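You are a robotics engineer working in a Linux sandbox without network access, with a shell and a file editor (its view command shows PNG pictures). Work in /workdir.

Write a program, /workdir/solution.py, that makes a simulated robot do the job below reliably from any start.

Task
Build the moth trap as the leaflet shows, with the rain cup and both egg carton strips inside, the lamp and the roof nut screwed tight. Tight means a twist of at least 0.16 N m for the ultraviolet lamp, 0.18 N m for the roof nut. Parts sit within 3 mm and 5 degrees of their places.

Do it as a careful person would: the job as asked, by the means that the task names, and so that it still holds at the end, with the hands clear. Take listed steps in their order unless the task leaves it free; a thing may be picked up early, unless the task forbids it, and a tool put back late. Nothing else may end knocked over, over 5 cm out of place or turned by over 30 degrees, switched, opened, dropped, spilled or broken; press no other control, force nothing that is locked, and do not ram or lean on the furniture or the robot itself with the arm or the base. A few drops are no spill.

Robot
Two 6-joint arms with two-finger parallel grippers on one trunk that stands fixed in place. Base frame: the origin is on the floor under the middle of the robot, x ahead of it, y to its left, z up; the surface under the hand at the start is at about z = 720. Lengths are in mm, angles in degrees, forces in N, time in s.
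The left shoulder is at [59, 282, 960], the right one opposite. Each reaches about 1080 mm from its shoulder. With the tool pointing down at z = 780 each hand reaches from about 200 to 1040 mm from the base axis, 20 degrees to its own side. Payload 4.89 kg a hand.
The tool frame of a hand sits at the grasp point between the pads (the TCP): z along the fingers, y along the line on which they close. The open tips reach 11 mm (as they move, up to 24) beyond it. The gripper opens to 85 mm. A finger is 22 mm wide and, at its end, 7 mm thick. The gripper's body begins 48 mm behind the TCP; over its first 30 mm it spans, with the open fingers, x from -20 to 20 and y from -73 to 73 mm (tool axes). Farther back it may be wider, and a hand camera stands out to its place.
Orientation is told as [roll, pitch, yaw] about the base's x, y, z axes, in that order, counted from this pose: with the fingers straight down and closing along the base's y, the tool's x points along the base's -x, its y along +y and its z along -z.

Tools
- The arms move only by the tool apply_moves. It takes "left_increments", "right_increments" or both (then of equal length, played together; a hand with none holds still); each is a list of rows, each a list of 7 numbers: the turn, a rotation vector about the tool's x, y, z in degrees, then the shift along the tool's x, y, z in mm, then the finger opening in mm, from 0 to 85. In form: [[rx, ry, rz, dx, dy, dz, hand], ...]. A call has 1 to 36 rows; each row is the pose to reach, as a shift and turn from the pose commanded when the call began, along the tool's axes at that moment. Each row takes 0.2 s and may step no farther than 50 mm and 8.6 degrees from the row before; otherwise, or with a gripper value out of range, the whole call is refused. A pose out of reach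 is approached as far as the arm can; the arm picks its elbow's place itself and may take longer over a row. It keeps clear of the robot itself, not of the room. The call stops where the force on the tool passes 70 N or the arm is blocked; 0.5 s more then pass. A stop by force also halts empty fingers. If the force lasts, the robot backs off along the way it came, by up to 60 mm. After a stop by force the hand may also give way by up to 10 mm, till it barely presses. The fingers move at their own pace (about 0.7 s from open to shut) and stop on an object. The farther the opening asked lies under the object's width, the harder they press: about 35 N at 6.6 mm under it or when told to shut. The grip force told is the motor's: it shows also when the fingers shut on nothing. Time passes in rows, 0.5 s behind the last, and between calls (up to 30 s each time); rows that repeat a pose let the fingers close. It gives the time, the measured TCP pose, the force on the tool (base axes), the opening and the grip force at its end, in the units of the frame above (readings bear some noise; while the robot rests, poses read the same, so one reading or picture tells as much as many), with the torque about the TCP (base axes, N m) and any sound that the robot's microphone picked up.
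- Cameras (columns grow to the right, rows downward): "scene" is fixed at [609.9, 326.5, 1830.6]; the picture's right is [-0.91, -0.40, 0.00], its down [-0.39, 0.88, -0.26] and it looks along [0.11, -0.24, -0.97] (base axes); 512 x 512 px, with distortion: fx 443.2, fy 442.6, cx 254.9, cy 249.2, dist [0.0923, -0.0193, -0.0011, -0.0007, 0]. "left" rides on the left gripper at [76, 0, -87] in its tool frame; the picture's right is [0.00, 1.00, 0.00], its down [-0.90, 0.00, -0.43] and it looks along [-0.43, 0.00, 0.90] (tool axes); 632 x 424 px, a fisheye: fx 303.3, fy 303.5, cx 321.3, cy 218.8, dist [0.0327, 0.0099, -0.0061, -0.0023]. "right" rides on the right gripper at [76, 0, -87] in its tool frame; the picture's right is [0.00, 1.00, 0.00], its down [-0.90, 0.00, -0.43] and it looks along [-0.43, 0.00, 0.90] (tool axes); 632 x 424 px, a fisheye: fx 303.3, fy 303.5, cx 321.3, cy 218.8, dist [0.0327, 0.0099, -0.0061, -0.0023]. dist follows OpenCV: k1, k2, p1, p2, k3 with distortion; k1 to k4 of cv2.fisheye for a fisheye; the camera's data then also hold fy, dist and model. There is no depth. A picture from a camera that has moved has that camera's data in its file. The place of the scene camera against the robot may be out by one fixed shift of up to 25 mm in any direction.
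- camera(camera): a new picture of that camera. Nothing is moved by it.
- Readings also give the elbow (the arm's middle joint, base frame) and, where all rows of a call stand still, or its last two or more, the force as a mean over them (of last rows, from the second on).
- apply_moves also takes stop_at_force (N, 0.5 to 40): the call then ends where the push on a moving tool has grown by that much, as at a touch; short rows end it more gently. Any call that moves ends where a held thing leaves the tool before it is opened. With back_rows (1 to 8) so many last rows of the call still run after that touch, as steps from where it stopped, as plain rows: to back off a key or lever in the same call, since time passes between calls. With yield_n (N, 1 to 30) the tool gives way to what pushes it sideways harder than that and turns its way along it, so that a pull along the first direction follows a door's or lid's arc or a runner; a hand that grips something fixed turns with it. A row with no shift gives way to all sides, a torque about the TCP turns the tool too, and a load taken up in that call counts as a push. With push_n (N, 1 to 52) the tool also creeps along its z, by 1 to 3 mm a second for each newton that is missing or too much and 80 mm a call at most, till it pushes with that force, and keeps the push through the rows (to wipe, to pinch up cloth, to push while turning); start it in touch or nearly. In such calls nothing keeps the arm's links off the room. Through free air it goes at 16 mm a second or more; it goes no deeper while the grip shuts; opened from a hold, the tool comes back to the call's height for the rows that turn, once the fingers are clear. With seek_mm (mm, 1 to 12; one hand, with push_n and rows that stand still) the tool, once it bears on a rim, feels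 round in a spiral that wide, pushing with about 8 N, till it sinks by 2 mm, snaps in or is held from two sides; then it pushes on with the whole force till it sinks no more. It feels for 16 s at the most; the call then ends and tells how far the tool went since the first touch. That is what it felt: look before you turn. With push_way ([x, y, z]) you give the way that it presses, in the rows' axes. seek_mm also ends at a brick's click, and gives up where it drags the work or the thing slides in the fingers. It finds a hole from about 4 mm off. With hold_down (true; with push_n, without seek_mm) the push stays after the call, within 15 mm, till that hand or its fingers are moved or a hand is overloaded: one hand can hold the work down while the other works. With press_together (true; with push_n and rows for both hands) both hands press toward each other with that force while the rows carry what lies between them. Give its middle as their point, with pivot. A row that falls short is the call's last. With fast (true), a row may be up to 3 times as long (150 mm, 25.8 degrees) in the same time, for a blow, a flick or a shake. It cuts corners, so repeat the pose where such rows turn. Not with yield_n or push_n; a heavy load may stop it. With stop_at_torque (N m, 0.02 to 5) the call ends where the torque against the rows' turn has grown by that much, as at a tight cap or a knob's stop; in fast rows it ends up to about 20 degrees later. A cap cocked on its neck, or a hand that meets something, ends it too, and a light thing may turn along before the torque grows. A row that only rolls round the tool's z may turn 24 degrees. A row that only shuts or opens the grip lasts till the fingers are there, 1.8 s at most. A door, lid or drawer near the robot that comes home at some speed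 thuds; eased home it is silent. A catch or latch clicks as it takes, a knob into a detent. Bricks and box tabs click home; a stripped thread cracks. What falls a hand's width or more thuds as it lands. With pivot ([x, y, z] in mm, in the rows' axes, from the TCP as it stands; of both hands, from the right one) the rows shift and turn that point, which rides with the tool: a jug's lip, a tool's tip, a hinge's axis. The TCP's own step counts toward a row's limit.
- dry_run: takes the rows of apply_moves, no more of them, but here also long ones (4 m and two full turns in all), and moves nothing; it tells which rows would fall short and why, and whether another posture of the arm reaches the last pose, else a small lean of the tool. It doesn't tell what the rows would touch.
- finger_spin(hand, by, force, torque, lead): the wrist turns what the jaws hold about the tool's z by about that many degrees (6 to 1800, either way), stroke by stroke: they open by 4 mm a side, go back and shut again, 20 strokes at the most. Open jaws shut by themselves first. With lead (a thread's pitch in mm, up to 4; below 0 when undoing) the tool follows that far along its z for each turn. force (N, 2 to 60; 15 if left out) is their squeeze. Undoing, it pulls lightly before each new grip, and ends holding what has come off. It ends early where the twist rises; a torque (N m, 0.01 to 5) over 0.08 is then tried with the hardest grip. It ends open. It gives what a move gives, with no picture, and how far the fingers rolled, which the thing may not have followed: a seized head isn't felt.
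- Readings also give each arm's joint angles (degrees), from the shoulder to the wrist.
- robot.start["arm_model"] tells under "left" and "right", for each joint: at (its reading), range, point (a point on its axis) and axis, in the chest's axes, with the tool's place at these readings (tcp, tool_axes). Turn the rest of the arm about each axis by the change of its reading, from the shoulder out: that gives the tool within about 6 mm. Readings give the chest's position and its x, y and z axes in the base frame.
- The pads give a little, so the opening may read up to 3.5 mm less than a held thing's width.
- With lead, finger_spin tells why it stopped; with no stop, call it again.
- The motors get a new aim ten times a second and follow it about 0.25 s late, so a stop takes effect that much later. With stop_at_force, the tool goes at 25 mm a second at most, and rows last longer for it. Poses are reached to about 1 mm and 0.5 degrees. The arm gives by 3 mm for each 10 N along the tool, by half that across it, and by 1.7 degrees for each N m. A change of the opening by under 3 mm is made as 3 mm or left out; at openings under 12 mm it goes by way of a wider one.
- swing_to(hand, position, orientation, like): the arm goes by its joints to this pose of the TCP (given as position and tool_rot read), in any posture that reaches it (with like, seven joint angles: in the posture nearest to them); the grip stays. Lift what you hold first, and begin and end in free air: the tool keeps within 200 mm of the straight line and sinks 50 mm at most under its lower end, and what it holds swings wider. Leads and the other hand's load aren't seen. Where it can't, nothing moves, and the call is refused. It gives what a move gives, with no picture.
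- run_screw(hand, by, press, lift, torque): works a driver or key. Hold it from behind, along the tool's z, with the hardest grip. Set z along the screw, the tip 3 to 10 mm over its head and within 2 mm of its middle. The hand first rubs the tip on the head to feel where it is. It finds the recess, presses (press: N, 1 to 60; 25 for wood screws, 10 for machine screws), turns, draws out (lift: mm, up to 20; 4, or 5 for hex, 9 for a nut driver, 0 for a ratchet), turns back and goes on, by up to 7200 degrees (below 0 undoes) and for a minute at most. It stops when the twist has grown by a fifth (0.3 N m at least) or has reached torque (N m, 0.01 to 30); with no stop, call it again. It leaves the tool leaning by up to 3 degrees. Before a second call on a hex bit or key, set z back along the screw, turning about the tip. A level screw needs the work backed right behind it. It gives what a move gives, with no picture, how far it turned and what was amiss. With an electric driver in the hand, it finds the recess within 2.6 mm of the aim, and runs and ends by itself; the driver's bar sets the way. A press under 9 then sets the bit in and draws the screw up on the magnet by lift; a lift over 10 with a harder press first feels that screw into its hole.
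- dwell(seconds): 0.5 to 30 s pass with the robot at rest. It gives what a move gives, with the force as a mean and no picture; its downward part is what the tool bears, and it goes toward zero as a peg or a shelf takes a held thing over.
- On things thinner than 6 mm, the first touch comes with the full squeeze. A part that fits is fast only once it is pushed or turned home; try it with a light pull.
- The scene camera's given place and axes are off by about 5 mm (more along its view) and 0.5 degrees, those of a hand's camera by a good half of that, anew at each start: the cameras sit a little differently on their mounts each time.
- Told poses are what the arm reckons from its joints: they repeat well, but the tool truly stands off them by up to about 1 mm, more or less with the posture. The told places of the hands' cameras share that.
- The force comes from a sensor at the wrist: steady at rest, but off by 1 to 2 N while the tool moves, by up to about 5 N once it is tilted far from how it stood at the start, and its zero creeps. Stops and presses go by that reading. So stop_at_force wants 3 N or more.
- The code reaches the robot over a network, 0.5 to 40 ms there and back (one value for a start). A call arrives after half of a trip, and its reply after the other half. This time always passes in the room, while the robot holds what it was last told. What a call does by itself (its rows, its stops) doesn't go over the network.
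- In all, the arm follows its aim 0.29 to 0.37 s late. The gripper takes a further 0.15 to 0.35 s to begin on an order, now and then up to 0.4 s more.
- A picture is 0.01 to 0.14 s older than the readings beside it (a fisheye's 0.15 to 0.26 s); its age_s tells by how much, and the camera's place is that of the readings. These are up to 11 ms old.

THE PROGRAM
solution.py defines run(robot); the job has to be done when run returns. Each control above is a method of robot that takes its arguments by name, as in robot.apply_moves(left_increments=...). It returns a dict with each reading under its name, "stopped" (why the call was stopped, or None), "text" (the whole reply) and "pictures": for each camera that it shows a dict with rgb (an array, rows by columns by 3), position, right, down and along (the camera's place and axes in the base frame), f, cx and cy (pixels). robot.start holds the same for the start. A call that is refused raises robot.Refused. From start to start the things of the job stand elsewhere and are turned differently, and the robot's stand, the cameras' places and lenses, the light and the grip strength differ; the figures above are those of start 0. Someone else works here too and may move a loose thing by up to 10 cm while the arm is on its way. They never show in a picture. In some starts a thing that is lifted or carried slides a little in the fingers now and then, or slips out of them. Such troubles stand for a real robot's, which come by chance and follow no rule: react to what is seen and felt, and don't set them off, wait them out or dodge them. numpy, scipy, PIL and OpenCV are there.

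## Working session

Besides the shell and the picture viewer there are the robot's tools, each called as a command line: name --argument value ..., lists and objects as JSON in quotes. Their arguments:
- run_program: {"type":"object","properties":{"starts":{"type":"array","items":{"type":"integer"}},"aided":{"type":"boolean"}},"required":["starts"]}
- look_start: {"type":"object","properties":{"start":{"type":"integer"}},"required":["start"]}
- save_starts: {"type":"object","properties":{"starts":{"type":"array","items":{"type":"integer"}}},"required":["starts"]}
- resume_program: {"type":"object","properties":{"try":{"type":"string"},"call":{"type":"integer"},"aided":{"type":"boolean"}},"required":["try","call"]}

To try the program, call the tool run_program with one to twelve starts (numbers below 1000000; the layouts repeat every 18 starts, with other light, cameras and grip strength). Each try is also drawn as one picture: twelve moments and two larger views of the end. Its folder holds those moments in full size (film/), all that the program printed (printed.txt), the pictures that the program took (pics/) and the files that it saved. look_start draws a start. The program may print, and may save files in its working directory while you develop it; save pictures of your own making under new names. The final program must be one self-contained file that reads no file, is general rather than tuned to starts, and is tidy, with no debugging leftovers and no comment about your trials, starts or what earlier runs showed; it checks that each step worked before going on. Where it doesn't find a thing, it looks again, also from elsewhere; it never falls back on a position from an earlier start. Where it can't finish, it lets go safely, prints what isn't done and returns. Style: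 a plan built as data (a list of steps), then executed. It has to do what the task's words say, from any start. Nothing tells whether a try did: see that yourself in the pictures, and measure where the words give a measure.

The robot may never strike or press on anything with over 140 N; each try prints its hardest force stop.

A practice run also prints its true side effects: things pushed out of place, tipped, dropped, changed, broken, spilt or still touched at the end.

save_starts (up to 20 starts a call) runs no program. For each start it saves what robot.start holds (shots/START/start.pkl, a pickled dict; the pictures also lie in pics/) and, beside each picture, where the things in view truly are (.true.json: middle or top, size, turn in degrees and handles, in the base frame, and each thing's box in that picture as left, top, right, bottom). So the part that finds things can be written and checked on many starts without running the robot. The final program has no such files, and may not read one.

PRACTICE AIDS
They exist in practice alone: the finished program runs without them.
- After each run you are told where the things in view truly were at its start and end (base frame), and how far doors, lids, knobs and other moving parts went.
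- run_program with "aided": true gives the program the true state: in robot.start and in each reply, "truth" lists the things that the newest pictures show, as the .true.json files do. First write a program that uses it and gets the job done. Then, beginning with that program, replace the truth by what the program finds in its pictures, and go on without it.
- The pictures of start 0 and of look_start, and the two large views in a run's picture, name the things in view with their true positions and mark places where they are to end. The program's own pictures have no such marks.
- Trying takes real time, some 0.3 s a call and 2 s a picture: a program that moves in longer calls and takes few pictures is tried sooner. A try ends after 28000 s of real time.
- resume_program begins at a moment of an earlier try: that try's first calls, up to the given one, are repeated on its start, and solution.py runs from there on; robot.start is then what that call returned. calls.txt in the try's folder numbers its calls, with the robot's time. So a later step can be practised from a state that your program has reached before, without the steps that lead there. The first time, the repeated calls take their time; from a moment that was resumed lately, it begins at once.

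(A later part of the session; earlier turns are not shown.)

```bash
cd /workdir && cat src/p2*.py
```

```text
# ---------------------------------------------------------------- seeing

TABLE_GUESS = 720.0
FIELD = (450, 1200, -700, 800)      # the stretch of the base frame that is searched: x0, x1, y0, y1
CELL = 2.5                          # mm a pixel in the maps of the table
# How far a pose may deviate in a fit: along x, y and z, and about them.
MOUNTING = np.array([3, 3, 3, 0.25, 0.25, 0.25])        # a camera from its told place
POSTURE = np.array([0.3, 0.3, 0.3, 0.03, 0.03, 0.03])   # a tool from its told pose
STANDING = np.array([30, 30, 0.1, 0.05, 0.05, 30])      # a part on a known level
UPRIGHT = np.array([30, 30, 0.6, 0.02, 0.02, 30])       # one that is seen from two sides, which tell its level
SLID = np.array([0.02, 0.02, 8, 0.02, 0.02, 0.02])      # one that may have slid down between the pads
NEAR = np.array([1, 1, 0.1, 0.05, 0.05, 1])             # one that should be where it was
LOOSE = np.array([6, 6, 6, 6, 6, 6.0])                  # one that may sit askew


class Lens:
    """What is known about a hand's camera: how it truly sits, and how the table looks in it."""

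    def __init__(self):
        self.error = np.zeros(6)
        self.table_colour = None
        self.mounts = []

    @property
    def mount(self):
        """The told pose of the camera in the tool frame, as a mean over all pictures."""
        return self.mounts[0] @ nudge(np.mean([six_of(inverse(self.mounts[0]) @ m) for m in self.mounts], axis=0))


def four_corners(hull):
    """Those four points of a convex polygon that keep most of its area."""
    while len(hull) > 4:
        before, after = np.roll(hull, 1, axis=0) - hull, np.roll(hull, -1, axis=0) - hull
        hull = np.delete(hull, np.abs(before[:, 0] * after[:, 1] - before[:, 1] * after[:, 0]).argmin(), axis=0)
    return hull


class View:
    """A picture from a hand's camera."""

    def __init__(self, picture, lens, tool, gap):
        self.rgb = np.asarray(picture['rgb'], np.float32)
        self.focal = np.array([picture['f'], picture['fy']])
        self.centre = np.array([picture['cx'], picture['cy']])
        self.dist, self.lens, self.gap = picture['dist'], lens, gap
        told = shift(*picture['position'])
        told[:3, :3] = Rotation.from_matrix(np.c_[picture['right'], picture['down'], picture['along']]).as_matrix()
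        lens.mounts.append(inverse(tool) @ told)
        self.tool = tool @ nudge(six_of(inverse(tool) @ told @ inverse(lens.mount)) / 2)
        self.told = self.tool @ lens.mount
        self.held = None            # the part that the hand held, as it was then
        self._classes = None

    @property
    def pose(self):
        return self.told @ nudge(self.lens.error)

    def pixels(self, local):
        """Where points, given in the camera's frame, lie in the picture."""
        radius = np.hypot(local[:, 0], local[:, 1]) + 1e-12
        angle = np.arctan2(radius, local[:, 2])
        bent = angle * np.polyval(np.r_[self.dist[::-1], 1], np.minimum(angle, 1.3) ** 2)
        return local[:, :2] * (bent / radius)[:, None] * self.focal + self.centre

    def project(self, points):
        return self.pixels(carried(inverse(self.pose), points))

    def shows(self, points, gripper=True):
        """Which points lie in the picture, clear of the gripper and its load."""
        uv = self.project(points)
        inside = (uv > 6).all(1) & (uv < np.array(self.rgb.shape[1::-1]) - 7).all(1)
        inside &= np.linalg.norm((uv - self.centre) / self.focal, axis=1) < 1.05
        if gripper:
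            inside &= ~hidden(self.pose[:3, 3], points, self.tool, gripper_solids(self.gap))
        if self.held:
            inside &= ~hidden(self.pose[:3, 3], points, self.held.pose, self.held.shape.solids)
        return inside

    def tones(self):
        """Warmth and greenness of each pixel."""
        log = np.log(cv2.GaussianBlur(self.rgb, (0, 0), 1.0) + 4)
        return np.dstack([log[..., 0] - log[..., 2], log[..., 1] - (log[..., 0] + log[..., 2]) / 2])

    def colour(self, name):
        """A mask of the pixels that have this colour, judged against the table's."""
        if self._classes is None:
            warm, green = np.moveaxis(self.tones() - self.lens.table_colour, 2, 0)
            self._classes = {
                'wood': (np.abs(warm) < 0.14) & (np.abs(green) < 0.06),
                'grey': (warm < -0.11) & (np.abs(green + 0.03) < 0.08),
                'green': (warm < -0.1) & (green > 0.07),
                'yellow': (warm > 0.3) & (green > 0.1),
                'red': (warm > 0.1) & (green < -0.16),
                'purple': (warm < -0.2) & (green < -0.16)}
        return self._classes[name].astype(np.float32)

    def from_above(self, z, area, colour, cell=CELL):
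        """Two maps of the level z (rows along x, columns along y): what is in view, and what has the colour."""
        step = 4 * cell
        x, y = np.arange(area[0] + step / 2, area[1], step), np.arange(area[2] + step / 2, area[3], step)
        points = np.c_[np.repeat(x, len(y)), np.tile(y, len(x)), np.full(len(x) * len(y), z)]
        coarse = np.c_[self.project(points), self.shows(points)].reshape(len(x), len(y), 3).astype(np.float32)
        u, v, seen = cv2.split(cv2.resize(coarse, None, fx=4, fy=4, interpolation=cv2.INTER_LINEAR))
        seen = (seen > 0.9).astype(np.float32)
        return seen, seen * cv2.remap(self.colour(colour), u, v, cv2.INTER_LINEAR)

    def even_patches(self):
        """The corners, as x / z and y / z in the camera's frame, of four-cornered patches of even shade."""
        log = np.log(cv2.GaussianBlur(self.rgb, (0, 0), 1.4) + 12)
        slope = np.linalg.norm(np.dstack(np.gradient(log, axis=(0, 1))), axis=2)
        matrix = np.r_[np.c_[np.diag(self.focal), self.centre], [[0, 0, 1]]]
        for limit in (0.012, 0.02, 0.035, 0.06):
            even = cv2.morphologyEx(np.uint8(slope < limit), cv2.MORPH_OPEN, np.ones((5, 5), np.uint8))
            for contour in cv2.findContours(even, cv2.RETR_LIST, cv2.CHAIN_APPROX_NONE)[0]:
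                if 300 < -cv2.contourArea(contour, True) < 40000:
                    outline = cv2.fisheye.undistortPoints(np.float32(contour), matrix, np.array(self.dist))
                    quad = four_corners(cv2.convexHull(outline)[:, 0])
                    area = cv2.contourArea(outline)
                    if len(quad) == 4 and 0.8 < area / cv2.contourArea(quad) < 1.25:
                        area += 2.5 * cv2.arcLength(quad, True) / self.focal[0]     # the edges are blurred into it
                        yield quad.mean(0) + (quad - quad.mean(0)) * math.sqrt(area / cv2.contourArea(quad))

    def edges_near(self, edges, pose, span):
        """For each edge sample: the best picture edge within span pixels, its normal and its strength."""
        points = carried(pose, edges[:, :3])
        uv = self.project(points)
        tangent = self.project(points + 0.1 * edges[:, 3:6] @ pose[:3, :3].T) - uv
        tangent /= np.linalg.norm(tangent, axis=1, keepdims=True) + 1e-12
        normal = np.c_[-tangent[:, 1], tangent[:, 0]]
        outward = self.project(points + 0.1 * edges[:, 6:9] @ pose[:3, :3].T) - uv
        normal *= np.where((outward * normal).sum(1) < 0, -1, 1)[:, None]
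        steps = np.arange(-span - 3, span + 3.01, 0.5)
        profile = 0
        for side in (-1.5, -0.5, 0.5, 1.5):
            at = (uv[:, None] + steps[None, :, None] * normal[:, None] + side * tangent[:, None]).astype(np.float32)
            profile = profile + cv2.remap(self.rgb, at[..., 0], at[..., 1], cv2.INTER_LINEAR) / 4
        slope = np.linalg.norm(gaussian_filter1d(profile, 1.4, axis=1, order=1), axis=2)
        log_slope = gaussian_filter1d(np.log(profile + 12), 1.4, axis=1, order=1)
        strength = np.einsum('nsc,nkc->nsk', -log_slope, CUES[edges[:, 9].astype(int)]).max(2)
        peak = (slope >= np.roll(slope, 1, 1)) & (slope >= np.roll(slope, -1, 1)) & (np.abs(steps) <= span)
        strength = np.where(peak, strength, 0)
        rows = np.arange(len(edges))
        best = (np.sqrt(np.maximum(strength, 0)) * np.exp(-0.7 * (steps / span) ** 2)).argmax(1).clip(1, len(steps) - 2)
        before, top, after = slope[rows, best - 1], slope[rows, best], slope[rows, best + 1]
        offset = steps[best] + (0.25 * (before - after) / np.minimum(before - 2 * top + after, -1e-6)).clip(-0.3, 0.3)
        return uv + offset[:, None] * normal, normal, strength[rows, best]


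@dataclass
class Match:
    """The edge samples of one part that were paired with edges in one picture."""
    view: View
    points: np.ndarray
    found: np.ndarray
    normals: np.ndarray
    expected: int

    def misses(self, pose):
        """Pixels by which the samples miss their edges, for this pose of the part in the camera's frame."""
        return ((self.view.pixels(carried(pose, self.points)) - self.found) * self.normals).sum(1)

    def slopes(self, pose_at):
        """Misses, and how they change with the six numbers that pose_at takes."""
        base = self.misses(pose_at(np.zeros(6)))
        return base, np.stack([(self.misses(pose_at(0.01 * e)) - base) / 0.01 for e in np.eye(6)], 1)


def match(view, shape, pose, span, others=()):
    """Pairs the edges of a part, as far as they are in view, with those in the picture."""
    eye = view.pose[:3, 3]
    edges = shape.edges(carried(inverse(pose), eye))
    points = carried(pose, edges[:, :3])
    seen = view.shows(points, shape is not PADS) & ~hidden(eye, points, pose, shape.solids)
    for other in others:
        if seen.any():
            seen &= ~hidden(eye, points, other.pose, other.shape.solids)
    edges = edges[seen]
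    if not len(edges):
        return Match(view, edges[:, :3], edges[:, :2], edges[:, :2], 0)
    found, normals, strength = view.edges_near(edges, pose, span)
    clear = strength > 0.006
    return Match(view, edges[clear, :3], found[clear], normals[clear], len(edges))


def robust_step(misses, slopes, scale, prior, offset, trust=1.0):
    """One Gauss-Newton step that discounts outliers."""
    step = np.zeros(len(prior))
    for _ in range(6):
        weight = trust / (1 + ((misses + slopes @ step) / scale) ** 2) ** 2
        information = slopes.T @ (slopes * weight[:, None]) + np.diag(prior ** -2.0)
        step = -np.linalg.solve(information, slopes.T @ (weight * misses) + offset / prior ** 2)
    return step


@dataclass
class Fit:
    shape: Shape
    pose: np.ndarray
    expected: int               # edge samples in view
    count: int                  # those of them that were found where they belong

    @property
    def support(self):
        return self.count / max(1, self.expected)

    @property
    def good(self):
        return self.support > self.shape.proof and self.count >= 16

    @property
    def score(self):
        return self.support * math.sqrt(self.count)


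def fit(views, shape, guess, freedom=STANDING, span=8, others=()):
    """The pose near the guess at which the part's edges lie on those in the pictures."""
    offset = np.zeros(6)
    for width in [w for w in (24, 16, 12, 8, 8, 5, 5, 3.5) if w <= span] + [2.5, 2.5]:
        matches = [match(view, shape, guess @ nudge(offset), width, others) for view in views]
        terms = [m.slopes(lambda d, m=m: inverse(m.view.pose) @ guess @ nudge(offset + d)) for m in matches]
        misses, slopes = np.concatenate([t[0] for t in terms]), np.vstack([t[1] for t in terms])
        step = robust_step(misses, slopes, width / 2, freedom, offset)
        offset = offset + step
    count = int((np.abs(misses + slopes @ step) < 1.0).sum())
    return Fit(shape, guess @ nudge(offset), sum(m.expected for m in matches), count)


def outline_mask(shape, yaw, margin, size):
    """The part's outline from above, widened by a margin, on a map of size by size pixels."""
    x, y = (np.indices((size, size)) - size // 2) * CELL
    return (level_distance(shape.half, np.dstack([x, y]) @ turn(z=yaw)[:2, :2]) <= margin).astype(np.float32)


def candidates(views, shape, z, area, count, others):
    """Upright poses with the foot at z where the colours suggest such a part, best first."""
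    x, y = np.arange(area[0] + CELL / 2, area[1], CELL), np.arange(area[2] + CELL / 2, area[3], CELL)
    weights, filled = 0, 0
    for view in views:
        seen, coloured = np.min([view.from_above(z + level, area, shape.colour) for level in shape.levels], axis=0)
        eye = view.pose[:3, 3]
        weight = ((1 + ((x[:, None] - eye[0]) ** 2 + (y - eye[1]) ** 2) / (eye[2] - z) ** 2) ** -2).astype(np.float32)
        weights, filled = weights + weight * seen, filled + weight * coloured
    filled = filled / np.maximum(weights, 1e-9)
    empty = (weights > 0) - filled
    size = 2 * int((np.linalg.norm(shape.half) + 24) / CELL) + 1
    yaws = np.arange(0, shape.period, 6.0) if shape.period else [0.0]
    scores = []
    for yaw in yaws:
        core = outline_mask(shape, yaw, 1.0, size)
        ring = outline_mask(shape, yaw, 18, size) - outline_mask(shape, yaw, 6, size)
        inside, around = [cv2.filter2D(m, -1, k / k.sum(), borderType=cv2.BORDER_CONSTANT)
                          for m, k in ((filled, core), (empty, ring))]
        scores.append(inside * around ** 3)
    best, which = np.max(scores, 0), np.argmax(scores, 0)
    for other in others:
        if not other.fitted or (other.shape is TUB and z < other.pose[2, 3] + 15):
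            best[np.hypot(x[:, None] - other.pose[0, 3], y - other.pose[1, 3]) < max(min(other.shape.half), 16) + 6] = 0
    poses = []
    while len(poses) < count and best.max() > 0.06:
        i, j = np.unravel_index(best.argmax(), best.shape)
        poses.append(upright(x[i], y[j], z, yaws[which[i, j]]))
        best[np.hypot(x[:, None] - x[i], y - y[j]) < max(22, 0.8 * max(shape.half))] = 0
    return poses


def share_in_view(view, shape, pose):
    return view.shows(carried(pose, shape.edges(carried(inverse(pose), view.pose[:3, 3]))[:, :3])).mean()


def best_views(views, shape, pose, count):
    """Those views that show the part whole and from near."""
    return sorted(views, key=lambda v: -share_in_view(v, shape, pose) ** 2 / np.linalg.norm((v.pose - pose)[:3, 3]))[:count]


def detect(views, shape, z, area=FIELD, count=1, others=()):
    """Fits of up to count such parts that stand with their feet at z, best first."""
    fits = []
    for guess in candidates(views, shape, z, area, 2 * count + 2, others):
        chosen = best_views(views, shape, guess, 3)
        tries = [fit(chosen, shape, guess @ shift(*offset), STANDING, 8, others) for offset in ((0, 0), (-7, 0), (7, 0), (0, -7), (0, 7))]
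        found = max(tries, key=lambda f: f.support)
        if found.good and apart(found.pose, guess) < 18 and max(share_in_view(v, shape, guess) for v in chosen) > 0.6:
            fits.append(found)
    kept = [other for other in others if other.shape is shape]
    known = len(kept)
    for found in sorted(fits, key=lambda f: -f.score):
        if all(level_distance(shape.half, (inverse(k.pose) @ found.pose)[:3, 3]) > 10 for k in kept):
            kept.append(found)
    return kept[known:known + count]


class Backdrop:
    """A picture cast onto the table's level: 1 where it shows an unknown thing of a part's colour,
    -1 where it shows something else, and 0 where it cannot tell."""
    CELL = 1.25

    def __init__(self, view, shape, table, area, others, bare):
        seen, coloured = view.from_above(table, area, shape.colour, self.CELL)
        self.eye, self.corner = view.pose[:3, 3], np.array([area[0], area[2], table]) + [self.CELL / 2, self.CELL / 2, 0]
        cells = np.indices(seen[::2, ::2].shape).reshape(2, -1).T * 2 * self.CELL
        points = self.corner + np.c_[cells, np.zeros(len(cells))]
        known = np.any([hidden(self.eye, points, o.pose, grown(o.shape.solids, 2)) for o in others], axis=0)
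        plain = ~known & (bare(points) | (shape.colour != 'grey'))
        plain = cv2.resize(plain.reshape(seen[::2, ::2].shape).astype(np.float32), seen.shape[::-1])
        self.map = coloured * (plain if shape.colour == 'grey' else 1) - (seen - coloured) * plain

    def spots(self, size, count):
        """Places on the table where the picture shows most of such a thing, each with how much."""
        heat = cv2.GaussianBlur(self.map.clip(0, 1), (0, 0), size / self.CELL)
        for _ in range(count):
            i, j = np.unravel_index(heat.argmax(), heat.shape)
            yield heat[i, j], self.corner + [i * self.CELL, j * self.CELL, 0]
            cv2.circle(heat, (int(j), int(i)), int(3 * size / self.CELL), 0, -1)

    def cast(self, points, z):
        """Where the lines of sight through the points meet this level."""
        return self.eye + (points - self.eye) * ((self.eye[2] - z) / (self.eye[2] - points[..., 2:]))

    def covered(self, points):
        """The sum of the map over the outline of these points."""
        cells = (self.cast(points, self.corner[2]) - self.corner)[:, :2] / self.CELL
        low = np.maximum(cells.min(0).astype(int), 0)
        patch = self.map[low[0]:max(0, int(cells[:, 0].max()) + 2), low[1]:max(0, int(cells[:, 1].max()) + 2)]
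        if not patch.size:
            return 0.0
        outline = cv2.convexHull((16 * (cells - low)[:, ::-1]).astype(np.int32))
        return float((patch * cv2.fillConvexPoly(np.zeros(patch.shape, np.uint8), outline, 1, cv2.LINE_4, 4)).sum())


def poses_by_outline(backdrops, shape, table):
    """Poses, in any attitude, in which the part's outline covers what the backdrops show, best first."""
    random = np.random.default_rng(0)
    hull = corners(shape.coloured or shape.solids)
    middle = (hull.max(0) + hull.min(0)) / 2
    hull, whole = hull - middle, corners(shape.solids) - middle

    def rated(pose):
        pose[2, 3] += max(0, table - carried(pose, whole)[:, 2].min())
        return sum(backdrop.covered(carried(pose, hull)) for backdrop in backdrops), pose

    size = np.ptp(hull, axis=0).mean() / 3
    spots = sorted([(*spot, backdrop) for backdrop in backdrops for spot in backdrop.spots(size, 2)], key=lambda s: -s[0])
    results = []
    for _, spot, backdrop in [spot for spot in spots if spot[0] > 0.12][:4]:
        tries = []
        for attitude in Rotation.random(250, random).as_matrix():
            pose, z = np.eye(4), table - (whole @ attitude[2]).min() + max(0, random.uniform(-60, 60))
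            pose[:3, :3], pose[:3, 3] = attitude, backdrop.cast(spot, z)
            tries.append(rated(pose))
        for best in sorted(tries, key=lambda t: -t[0])[:4]:
            for spread in np.geomspace(1, 0.1, 260):
                change = random.normal(size=6) * spread * [size, size, size, 25, 25, 25] * (random.random(6) < 0.5)
                best = max(best, rated(best[1] @ nudge(change)), key=lambda t: t[0])
            results.append(best)
    return [pose @ shift(*-middle) for _, pose in sorted(results, key=lambda t: -t[0])]


def detect_fallen(views, shape, table, area, others, bare):
    """Fits of a part that may lie in any attitude; bare tells which points are over the table."""
    if shape is VANE:
        return detect_vanes(views, table, others, bare)
    backdrops = [Backdrop(view, shape, table, area, others, bare) for view in views]
    hull = corners(shape.coloured or shape.solids)
    middle = (hull.max(0) + hull.min(0)) / 2
    turns = {STRIP: [turn(x=angle) for angle in range(0, 360, 90)],
             LID: [turn(x=flip) @ turn(z=spin) for flip in (0, 180) for spin in range(0, 90, 15)]}.get(shape, [turn(), turn(x=180)])
    least = 0.25 * np.prod(np.sort(np.ptp(hull, axis=0))[1:]) / Backdrop.CELL ** 2
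    fits = []
    for guess in [pose @ shift(*middle) @ t @ shift(*-middle) for pose in poses_by_outline(backdrops, shape, table)[:8] for t in turns]:
        if guess[2, 2] > 0 or shape is not LID:
            rough = fit(views, shape, guess, 2 * LOOSE, 8, others)
            if rough.support > 0.3 and sum(b.covered(carried(rough.pose, hull)) for b in backdrops) > least * len(views):
                fits.append(fit(views, shape, rough.pose, LOOSE, 5, others))
    return [f for f in fits if f.good and f.count > 60 and Part(shape, f.pose).bottom > table - 6 and bare(Part(shape, f.pose).middle)]


def poses_by_face(views):
    """Poses in which a vane's face would show as one of the even patches in the views."""
    face = np.array([[-1, 0, 0], [1, 0, 0], [1, 0, 1], [-1, 0, 1]]) * [VANE.half[0], 0, VANE.height]
    for view in views:
        for quad in [np.roll(quad, first, axis=0) for quad in view.even_patches() for first in (0, 1)]:
            _, spins, places, misses = cv2.solvePnPGeneric(face, quad, np.eye(3), None, flags=cv2.SOLVEPNP_IPPE)
            for spin, place, miss in zip(spins, places, misses):
                if miss * view.focal[0] < 5:
                    yield view.pose @ nudge(np.r_[place[:, 0], np.degrees(spin[:, 0])])


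def detect_vanes(views, table, others, bare):
    """Fits of a vane that may lie in any attitude."""
    def possible(pose, leeway):
        vane, face = Part(VANE, pose), carried(pose, lattice((-28, 28), (0, 0), (0, 96), spacing=12))
        borne = vane.bottom < table + leeway or room_around(face - [0, 0, leeway], others) < leeway
        return (borne and vane.bottom > table - leeway and bare(vane.middle)
                and all(np.linalg.norm(vane.middle - other.middle) > 14 for other in others if other.shape is VANE))
    rough = [fit(views, VANE, guess, 2 * LOOSE, 12, others) for guess in poses_by_face(views) if possible(guess, 25)]
    fits = [fit(views, VANE, found.pose, LOOSE, 5, others) for found in rough if found.support > 0.45]
    return [found for found in fits if found.support > 0.78 and found.count > 120 and possible(found.pose, 4)]


def learn_table_colour(views):
    """The commonest warm tone at the table's level is the table's."""
    x, y = np.meshgrid(np.arange(620, 1050, 8.0), np.arange(-450, 550, 8.0))
    points = np.c_[x.ravel(), y.ravel(), np.full(x.size, TABLE_GUESS)]
    tones = []
    for view in views:
        u, v = view.project(points)[view.shows(points)].round().astype(int).T
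        tones.append(view.tones()[v, u])
    tones = np.vstack(tones)
    tone = np.median(tones[tones[:, 0] > np.percentile(tones[:, 0], 35)], axis=0)
    views[0].lens.table_colour = np.median(tones[np.abs(tones[:, 0] - tone[0]) < 0.06], axis=0)


def find_pads(views):
    """A first measure of how one hand's camera sits, from where it shows the open finger pads."""
    lens, prior = views[0].lens, MOUNTING * [1, 1, 1, 0.1, 0.1, 0.1]
    tries = []
    for start in ((0, 0, 0), (0, -4, 0), (0, 4, 0), (-4, 0, 0), (4, 0, 0), (0, 0, -6), (0, 0, 6)):
        lens.error = np.r_[start, 0, 0, 0].astype(float)
        for width in (16, 12, 8, 5, 3.5, 2.5):
            terms = [match(view, PADS, view.tool, width).slopes(
                lambda d, view=view: inverse(view.told @ nudge(lens.error + d)) @ view.tool) for view in views]
            misses, slopes = np.concatenate([t[0] for t in terms]), np.vstack([t[1] for t in terms])
            lens.error = lens.error + robust_step(misses, slopes, width / 2, prior, lens.error)
        tries.append(((np.abs(misses) < 0.7).sum(), lens.error))
    lens.error = max(tries, key=lambda t: t[0])[1]


def calibrate(views, parts, table):
    """Works out how one hand's camera sits, from its finger pads and from parts that it saw from
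    several sides.  Gives the height of the table."""
    lens = views[0].lens
    feet = [upright(*p.pose[:2, 3], table + p.shape.stands, yaw_of(p.pose)) for p in parts]
    prior = np.r_[MOUNTING, np.tile(POSTURE, len(views)), np.tile(STANDING, len(parts)), 3]
    state = np.zeros(len(prior))
    blocks = state[:-1].reshape(-1, 6)      # the camera, each view's posture, each part; then the table
    blocks[0] = lens.error
    for width in (5, 3.5, 2.5, 2, 2):
        rows = []
        for i, view in enumerate(views, 1):
            pads = match(view, PADS, view.tool, width)
            miss, slope = pads.slopes(lambda d: inverse(view.told @ nudge(blocks[0] + d)) @ view.tool)
            rows.append(np.c_[miss, np.ones(len(miss)), slope, np.zeros((len(miss), len(state) - 6))])
            for j, (part, foot) in enumerate(zip(parts, feet), 1 + len(views)):
                def seen(camera=0.0, posture=0.0, place=0.0):
                    eye = view.tool @ nudge(blocks[i] + posture) @ inverse(view.tool) @ view.told @ nudge(blocks[0] + camera)
                    return inverse(eye) @ shift(z=state[-1]) @ foot @ nudge(blocks[j] + place)
                pairs = match(view, part.shape, view.pose @ seen(), width, [p for p in parts if p is not part])
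                if len(pairs.points) >= 12:
                    slope = np.zeros((len(pairs.points), len(blocks), 6))
                    for k, name in ((0, 'camera'), (i, 'posture'), (j, 'place')):
                        miss, slope[:, k] = pairs.slopes(lambda d: seen(**{name: d}))
                    rows.append(np.c_[miss, np.full(len(miss), 0.3), slope.reshape(len(miss), -1), slope[:, j, 2]])
        rows = np.vstack(rows)
        state += robust_step(rows[:, 0], rows[:, 2:], width / 2, prior, state, rows[:, 1])
        lens.error = blocks[0].copy()
    return table + state[-1]
```

```bash
cd /workdir && cat src/p3*.py src/p4*.py
```

```text
# ---------------------------------------------------------------- moving

MOST_STRETCH, MOST_ROLL = 808, 165  # what is asked at most of an arm's two long links, and of its wrist
MOST_LEAN, MOST_ROWS = 58, 36       # of the tool; of a call


class Hand:
    """One arm with its gripper and camera."""

    def __init__(self, robot, side):
        self.robot, self.side = robot, side
        self.sign = 1 if side == 'left' else -1
        self.shoulder = np.array([60.0, 420.0 * self.sign, 960.0])     # on the axis of its first joint
        self.lens = Lens()
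        self.load = None            # the part that it holds
        self.grasp = None           # that part's pose in the tool frame
        self.grasp_seen = None      # and the pose that its edges show there
        self.source = None          # the tool's pose when it gripped that part
        self.opening = 85.0         # the opening last asked for
        self.read(robot.start)

    def read(self, reply):
        roll, pitch, yaw = reply[self.side + '_tool_rot']
        self.pose = upright(*reply[self.side + '_position'], yaw) @ turn(y=pitch) @ turn(x=roll) @ TOOL_DOWN
        self.gap = reply[self.side + '_finger_gap']
        self.grip_force = reply[self.side + '_finger_force']
        self.force = np.array(reply[self.side + '_force'])
        self.torque = np.array(reply[self.side + '_torque'])
        self.stopped = reply.get('stopped')
        if self.load:
            self.load.pose = self.pose @ self.grasp

    def call(self, control, **arguments):
        try:
            reply = getattr(self.robot, control)(**arguments)
        except self.robot.Refused as refusal:
            raise Trouble(f'the robot refused {control}: {refusal}') from refusal
        self.read(reply)
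        if self.load and (self.grip_force < 4 or self.gap < 0.4 * self.load.grip.width):
            part, self.load = self.load, None
            part.fallen = True
            raise Lost(part, 'slipped out of the fingers')
        return reply

    def note_load(self, part, tool, seen):
        self.load, self.source = part, tool
        self.grasp, self.grasp_seen = inverse(tool) @ part.pose, inverse(tool) @ seen

    def note_slide(self, drop):
        """Notes that the load hangs so much lower in the fingers than it did."""
        slide = inverse(self.pose) @ shift(z=-drop) @ self.pose
        self.grasp, self.grasp_seen = slide @ self.grasp, slide @ self.grasp_seen
        self.load.pose = self.pose @ self.grasp

    def wrist(self, pose):
        """The wrist's three joints at this pose of the tool, from the tool inwards."""
        along = pose[:3, 2]
        first = pose[:3, 3] - 242 * along
        x, y, _ = first - self.shoulder
        heading = math.atan2(y, x) + self.sign * math.asin(min(1, 138 / math.hypot(x, y)))
        sideways = np.array([-math.sin(heading), math.cos(heading), 0])
        ahead = np.cross(along, sideways)
        second = first - 100 * ahead / np.linalg.norm(ahead)
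        return first, second, second + 138 * self.sign * sideways

    def posture(self, pose):
        """How far the arm is stretched and the wrist is rolled at this pose of the tool."""
        first, second, third = self.wrist(pose)
        roll = math.atan2(np.cross(first - second, pose[:3, 0]) @ pose[:3, 2], (second - first) @ pose[:3, 0])
        return np.linalg.norm(third - self.shoulder), math.degrees(roll)

    def underside(self, pose):
        """Points under the wrist and the forearm at this pose of the tool."""
        first, second, third = self.wrist(pose)
        span = np.linalg.norm(third - self.shoulder)
        elbow = (third + self.shoulder) / 2 + [0, 0, math.sqrt(max(0, 410 ** 2 - span ** 2 / 4))]
        line = np.vstack([np.linspace(a, b, count) for a, b, count in ((first, second, 3), (second, third, 4), (third, elbow, 10))])
        return (line[:, None] + lattice((-36, 36), (-36, 36), (-42, -42), spacing=36)).reshape(-1, 3)

    def reaches(self, pose, spare=0):
        stretch, roll = self.posture(pose)
        return stretch <= MOST_STRETCH - spare and abs(roll) <= MOST_ROLL - spare

    def drawn_in(self, pose, most=MOST_STRETCH):
        """The pose, shifted level towards the shoulder as far as the arm needs."""
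        way = (self.shoulder - pose[:3, 3]) * [1, 1, 0]
        for _ in range(100):
            if self.posture(pose)[0] <= most:
                break
            pose = shift(*(4 * way / np.linalg.norm(way))) @ pose
        return pose

    def path(self, target, step):
        """Poses on the way to the target: straight as far as the arm reaches, and turning as the wrist allows."""
        start = self.pose
        (stretch, roll), (last_stretch, last_roll) = self.posture(start), self.posture(target)
        (twist, tip), (last_twist, last_tip) = twist_and_tip(start), twist_and_tip(target)
        swing = last_roll - roll + wrap(last_twist - twist - last_roll + roll)
        way = (target - start)[:3, 3]

        def pose_at(share):
            attitude = turn(*(tip + share * (last_tip - tip))) @ tool_pose(0, 0, 0, twist + share * swing)
            return self.drawn_in(shift(*(start[:3, 3] + share * way)) @ attitude, max(MOST_STRETCH, stretch, last_stretch) + 2)
        count = max(1, math.ceil(np.linalg.norm(way) / step), math.ceil((abs(swing) + np.linalg.norm(last_tip - tip)) / 8))
        for count in range(count, 4 * count, 2):
            poses = [pose_at(share) for share in np.arange(count + 1) / count]
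            if np.linalg.norm(np.diff(np.array(poses)[:, :3, 3], axis=0), axis=1).max() < 49:
                break
        return poses[1:]

    def play(self, poses, **options):
        """Runs through the poses in one call."""
        steps = [six_of(inverse(self.pose) @ pose) for pose in poses]
        rows = [[*map(float, step[3:]), *map(float, step[:3]), float(self.opening)] for step in steps]
        return self.call('apply_moves', **{self.side + '_increments': rows}, **options)

    def move(self, target, step=45.0, **options):
        """Goes straight to the target; tells whether it went all the way."""
        for _ in range(8):
            poses = self.path(target, step)
            self.play((poses + [target])[:MOST_ROWS], **options)
            if self.stopped or len(poses) < MOST_ROWS:
                break
        return not self.stopped

    def go(self, target, step=45.0, **options):
        """Goes straight to the target, which must lie in free air."""
        for _ in range(2):
            if not self.move(target, step, **options):
                raise Trouble(f'the {self.side} arm was stopped: {self.stopped}')
            if np.linalg.norm((self.pose - target)[:3, 3]) < 4:
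                return
        raise Trouble(f'the {self.side} arm fell short of its aim')

    def sink(self, target):
        """Goes down to a target among things, slowly enough to stop at a touch."""
        self.go(target, 10, stop_at_force=12)

    def rise(self, height, step=30.0):
        self.go(self.drawn_in(shift(z=height) @ self.pose), step)

    def set_opening(self, opening):
        self.opening = opening
        self.play([self.pose] * 2)

    def look(self):
        picture = self.robot.camera(camera=self.side)['pictures'][self.side]
        return View(picture, self.lens, self.pose, self.gap)


# ---------------------------------------------------------------- the bench and what stands on it

KIT = ((TUB, 1), (LID, 1), (ROOF, 1), (CUP, 1), (NUT, 1), (LAMP, 1), (STRIP, 2))
# Places to look from, for the left hand (mirrored for the right): x, y, z, yaw, lean.
SURVEY = ((680, 340, 1020, 0, 2), (790, 330, 1000, 85, -8), (790, 330, 1000, -85, 0), (700, 70, 1000, 0, 0))
LOOKOUTS = ((870, 150, 980, -20, 8), (900, 420, 980, 0, 8), (640, 480, 1000, 10, -12), (620, 200, 1000, -15, -12),
            (760, 0, 1000, -60, -5), (820, 520, 1000, 70, -5))


def standing(pose, z):
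    """The pose, set upright with its foot at z."""
    return upright(pose[0, 3], pose[1, 3], z, yaw_of(pose))


class Bench:
    """The two hands, and what is known about the parts on the table."""

    def __init__(self, robot):
        self.hands = [Hand(robot, 'left'), Hand(robot, 'right')]
        self.parts = []
        self.table = TABLE_GUESS
        self.table_room = None      # map: how far each spot of the table is from its edge or from foreign things

    def loose(self, shape):
        return [part for part in self.parts if part.shape is shape and not part.fitted]

    def fitted(self, shape):
        return [part for part in self.parts if part.shape is shape and part.fitted]

    def besides(self, *parts):
        """The other parts that stand on the table or sit in the trap."""
        return [part for part in self.parts if part not in parts and not self.holder(part) and not part.fallen]

    def travel(self, hand, target):
        """Takes the hand to the target, high enough to clear what stands near its way."""
        for other in self.hands:
            home = tool_pose(480, 500 * other.sign, 1020, 0)
            if other is not hand and other.sign * (other.pose[1, 3] - target[1, 3]) < 480 and apart(other.pose, home) > 20:
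                self.cruise(other, home)
        self.cruise(hand, target)

    def clear_level(self, hand, way, lean=0.0):
        """How high the tool must be at these places for it and its load to clear what stands there."""
        zones = [(140, -40), (80, tip_reach(hand.gap))]         # how far each part of the hand reaches out, and down
        if max(lean, tilt_of(hand.pose)) > 26:
            zones += [(140, 15), (300, -60)]
        if hand.load:
            points = carried(hand.grasp, corners(hand.load.shape.solids))
            if hand.load.fallen:
                zones.append(np.linalg.norm(points, axis=1).max() + [14, 0])
            else:
                zones.append((np.linalg.norm(hand.load.shape.half) + 14, hand.pose[2, 3] - hand.load.bottom))
        level = self.table + max(hang for _, hang in zones) + 12
        for part in self.besides():
            distance = level_distance(part.shape.half, carried(inverse(part.pose), way)).min()
            level = max([level] + [part.top + hang + 18 for radius, hang in zones if distance < radius])
        return level

    def cruise(self, hand, target):
        way = np.array([hand.pose] + hand.path(target, 15))[:, :3, 3]
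        level = max(way[0, 2], way[-1, 2], self.clear_level(hand, way, tilt_of(target)))
        step = 25 if hand.load else 45
        if level > way[0, 2] + 4:
            hand.rise(level - way[0, 2], step)
        if level > way[-1, 2] + 4:
            hand.go(hand.drawn_in(shift(z=level - way[-1, 2]) @ target), step)
        if way[-1, 2] < self.clear_level(hand, way[-1:], tilt_of(target)) - 4:
            hand.sink(target)
        else:
            hand.go(target, step)

    def look_from(self, hand, place):
        x, y, z, yaw, lean = place
        self.travel(hand, hand.drawn_in(tool_pose(x, y * hand.sign, z, yaw * hand.sign, lean)))
        return hand.look()

    def spot(self, views, shape, count=1, area=FIELD):
        """Adds up to count parts of this kind that the views show standing on the table."""
        z = self.table + shape.stands
        fits = detect(views, shape, z, area, count, self.parts)
        self.parts += [Part(shape, standing(found.pose, z)) for found in fits]
        return len(fits)

    def spot_rack(self, views, lamp):
        """Adds the rack and its vanes, which stand in a row beside the lamp."""
        z = self.table + VANE.stands
        guesses = [upright(*lamp.pose[:2, 3], z, yaw) @ shift(y=-RACK_SOCKET) for yaw in range(0, 360, 4)]
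        found = max((fit(best_views(views, ROW, guess, 2), ROW, guess, STANDING, 5, [lamp]) for guess in guesses),
                    key=lambda f: f.support * f.score)
        if found.good and apart(found.pose @ shift(y=RACK_SOCKET), lamp.pose) < 8:
            self.parts += [Part(VANE, standing(found.pose, z) @ shift(y=y)) for y in RACK_SLOTS]
            self.parts.append(Part(RACK, standing(found.pose, self.table)))

    def spot_kit(self, views):
        """Adds what the views show of the parts that are still missing; tells whether all are known."""
        for shape, count in KIT:
            if len(self.loose(shape)) < count:
                self.spot(views, shape, count - len(self.loose(shape)))
        if self.loose(LAMP) and not self.loose(RACK):
            self.spot_rack(views, self.loose(LAMP)[0])
        return bool(self.loose(RACK)) and all(len(self.loose(shape)) == count for shape, count in KIT)

    def survey(self):
        """Looks over the table, finds the parts and works out how the cameras sit."""
        views = {hand: [self.look_from(hand, place) for place in SURVEY] for hand in self.hands}
        for own in views.values():
            learn_table_colour(own)
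            find_pads(own)
        every = [view for own in views.values() for view in own]
        self.spot_kit(every)
        marks = [part for part in self.parts if part.shape in (TUB, LID, ROOF, CUP, NUT, LAMP)]
        self.table = np.mean([calibrate(own, marks, self.table) for own in views.values()])
        for part in self.parts:
            part.pose = standing(part.pose, self.table + part.shape.stands)
        for place, hand in [(place, hand) for place in LOOKOUTS for hand in self.hands]:
            if self.spot_kit(every):
                break
            every.append(self.look_from(hand, place))
        self.map_table(every)

    def map_table(self, views):
        """Maps the table: the wide, smooth stretch of its colour, with the gaps that the parts leave in it."""
        speck, bulge = np.ones((9, 9), np.uint8), np.ones((21, 121), np.uint8)
        masks = [np.uint8(view.from_above(self.table, FIELD, 'wood')[1] > 0.5) for view in views]
        wood = np.max([cv2.morphologyEx(mask, cv2.MORPH_OPEN, speck) for mask in masks], axis=0)
        cells = np.dstack([*(np.indices(wood.shape) + 0.5) * CELL, np.zeros(wood.shape)]) + [FIELD[0], FIELD[2], 0]
        for part in self.parts:
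            wood |= level_distance(part.shape.half, carried(inverse(part.pose), cells)) < 15 + 0.25 * part.shape.height
        wood = cv2.morphologyEx(wood, cv2.MORPH_CLOSE, speck)
        wood &= cv2.morphologyEx(np.uint8(binary_fill_holes(wood)), cv2.MORPH_OPEN, bulge)
        self.table_room = cv2.distanceTransform(wood, cv2.DIST_L2, 5) * CELL

    def on_table(self, points):
        """How far the points are from the table's edge and from foreign things."""
        cells = ((points[..., :2] - [FIELD[0], FIELD[2]]) / CELL).astype(int).clip(0, np.array(self.table_room.shape) - 1)
        return self.table_room[cells[..., 0], cells[..., 1]]

    def find(self, shape):
        """A loose part of this kind; if none is known, it is looked for from one place after another."""
        views = []
        for place, hand in [(place, hand) for place in LOOKOUTS + SURVEY for hand in self.hands]:
            if self.loose(shape):
                break
            views.append(self.look_from(hand, place))
            self.spot(views, shape)
        if not self.loose(shape):
            raise Trouble(f'the {shape.name} was not found')
        return self.loose(shape)[0]

    def holder(self, part):
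        return next((hand for hand in self.hands if hand.load is part), None)

    def nearest_hand(self, pose):
        return min(self.hands, key=lambda hand: math.hypot(*(pose[:2, 3] - hand.shoulder[:2])))

    def measure_rack(self, views):
        rack = self.loose(RACK)[0]
        found = fit(views, RACK, rack.pose, STANDING, 12, self.besides(rack))
        if found.good and found.count > 50:
            self.note_seen(rack, found.pose, self.table)

    def look_round(self, x, y, height):
        """Three views of a place, from different sides."""
        hand, views = self.nearest_hand(shift(x, y)), []
        hand.opening = 85
        for swing in (0, 70, -70):
            tool = hand.drawn_in(tool_pose(x, y, self.table + height, math.degrees(math.atan2(y - hand.shoulder[1], x)) + swing))
            self.travel(hand, hand.drawn_in(shift(z=max(0, self.clear_level(hand, tool[None, :3, 3]) - tool[2, 3])) @ tool))
            views.append(hand.look())
        return views

    def find_standing(self, views, part, area):
        """The best fit of a lost part that stands upright: where it was before, on the table or on another part."""
        others = self.besides(part)
        before = fit(views, part.shape, part.pose if part.fitted else part.origin, NEAR, 5, others)
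        fits = [before] if before.good and before.count > 70 else []
        if part.shape is not VANE:
            level = detect(views, part.shape, part.pose[2, 3] if part.fitted else self.table, area, 1, others)
            fits += [f for f in level if self.on_table(f.pose[:3, 3]) > 0]
            for under in [other for other in others if other.shape.deck and not part.fitted]:
                on_top = detect(views, part.shape, under.pose[2, 3] + under.shape.deck, area, 1, self.besides(part, under))
                fits += [f for f in on_top if level_distance(under.shape.half, (inverse(under.pose) @ f.pose)[:3, 3]) < 0]
        return max(fits, key=lambda f: f.score, default=None)

    def locate(self, views, part, x, y):
        """Finds a lost part in the views of a place, standing or fallen; tells whether it was there."""
        area, others = (x - 240, x + 240, y - 240, y + 240), self.besides(part)
        stands = self.find_standing(views, part, area)
        if not part.fitted and not (stands and stands.support > part.shape.proof + 0.2):
            fits = detect_fallen(views, part.shape, self.table, area, others, lambda points: self.on_table(points) > 2)
            lies = max(fits, key=lambda f: f.score, default=None)
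            if lies and not (stands and stands.score > 0.85 * lies.score):
                part.pose, part.lost, part.fallen = lies.pose, False, True
                if part.shape is VANE and tilt_of(part.pose) < 3 and abs(part.bottom - self.table - VANE.stands) < 3:
                    part.pose, part.fallen = upright(*part.middle[:2], self.table + VANE.stands, yaw_of(part.pose)), False
                return True
        if stands:
            self.note_seen(part, stands.pose, stands.pose[2, 3])
            part.lost = part.fallen = False
        return bool(stands)

    def search(self, part):
        """Looks for a lost part, first where it was last seen and then all over the table; gives the views of it."""
        last = part.middle[:2]
        elsewhere = sorted(lattice((700, 900), (-520, 620), spacing=290), key=lambda place: np.linalg.norm(place - last))
        if not (part.fitted or part.fallen):
            part.origin, part.fallen = part.pose, True
        for x, y in [last] + elsewhere:
            views = self.look_round(x, y, 185 + part.shape.half[0])
            if self.locate(views, part, x, y):
                return views
        raise Lost(part, 'was not found again')

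    def shift_part(self, part, pose):
        """Notes a new pose for a part; what is fitted to it goes along."""
        change = pose @ inverse(part.pose)
        for moved in [p for p in self.parts if p.fitted] if part.fitted else [part]:
            moved.pose = change @ moved.pose

    def note_seen(self, part, pose, z):
        """Notes where a part was seen to stand; of the headings that look alike, it keeps the nearest to its last."""
        turned = wrap(yaw_of(pose) - yaw_of(part.pose), part.shape.period) if part.shape.period else 0
        self.shift_part(part, upright(*pose[:2, 3], z, yaw_of(part.pose) + turned))

    def look(self, hand):
        """Takes a picture, and measures in it whether the hand's load has slid."""
        view = hand.look()
        if hand.load and hand.load.shape is not VANE and not hand.load.fallen:      # a vane is seen edge on
            seen = view.tool @ hand.grasp_seen
            fits = [fit([view], hand.load.shape, shift(z=-drop) @ seen, SLID, 3.5, self.besides()) for drop in range(0, 16, 2)]
            found = max(fits, key=lambda f: f.score)
            drop = seen[2, 3] - found.pose[2, 3]
            if drop > 1.5 and found.good and (found.score > 1.1 * fits[0].score or seen[2, 3] - fits[0].pose[2, 3] > 1.5):
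                hand.note_slide(drop)
        if hand.load:
            view.held = Part(hand.load.shape, hand.load.pose)
        return view

    def look_down_on(self, hand, part, tool, aside=0.0):
        """Looks at a part with the hand turned and as high as at this pose, but with the camera
        over the part's middle, or so far beside it, as nearly as the arm can."""
        way = (part.pose - tool @ hand.lens.mount)[:3, 3] * [1, 1, 0]
        sideways = tool[:3, 1] * math.copysign(aside, tool[:3, 1] @ (hand.shoulder - tool[:3, 3]))
        tool = hand.drawn_in(shift(*(way + sideways)) @ tool)
        self.travel(hand, hand.drawn_in(shift(z=max(0, self.clear_level(hand, tool[None, :3, 3]) - tool[2, 3])) @ tool))
        return self.look(hand)

    def refine(self, views, part):
        """Measures a part closely from two sides; tells whether it stands where it was last seen."""
        others = self.besides(part)
        near = fit(views[-1:], part.shape, part.pose, UPRIGHT, 5, others)
        if near.expected > 40 and near.support < 0.44:
            return False
        found = fit(views, part.shape, part.pose, UPRIGHT, 3.5, others)
        if found.good:
            self.note_seen(part, found.pose, found.pose[2, 3])
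        return found.good

    def follow(self, view, part):
        """Measures a part that someone may have moved; tells how far it is from where it was last seen."""
        before, others = part.pose, self.besides(part)
        found = max((fit([view], part.shape, before, UPRIGHT, span, others) for span in (8, 3.5)), key=lambda f: f.score)
        if found.support < 0.75 and part.shape is not VANE:
            x, y, z = before[:3, 3]
            for elsewhere in detect([view], part.shape, z, (x - 160, x + 160, y - 160, y + 160), 1, others):
                if elsewhere.score > 1.15 * found.score and self.on_table(elsewhere.pose[:3, 3]) > 0:
                    found = elsewhere
        if not found.good:
            raise Lost(part, 'is not where it was')
        self.note_seen(part, found.pose, before[2, 3])
        return apart(before, part.pose)
```

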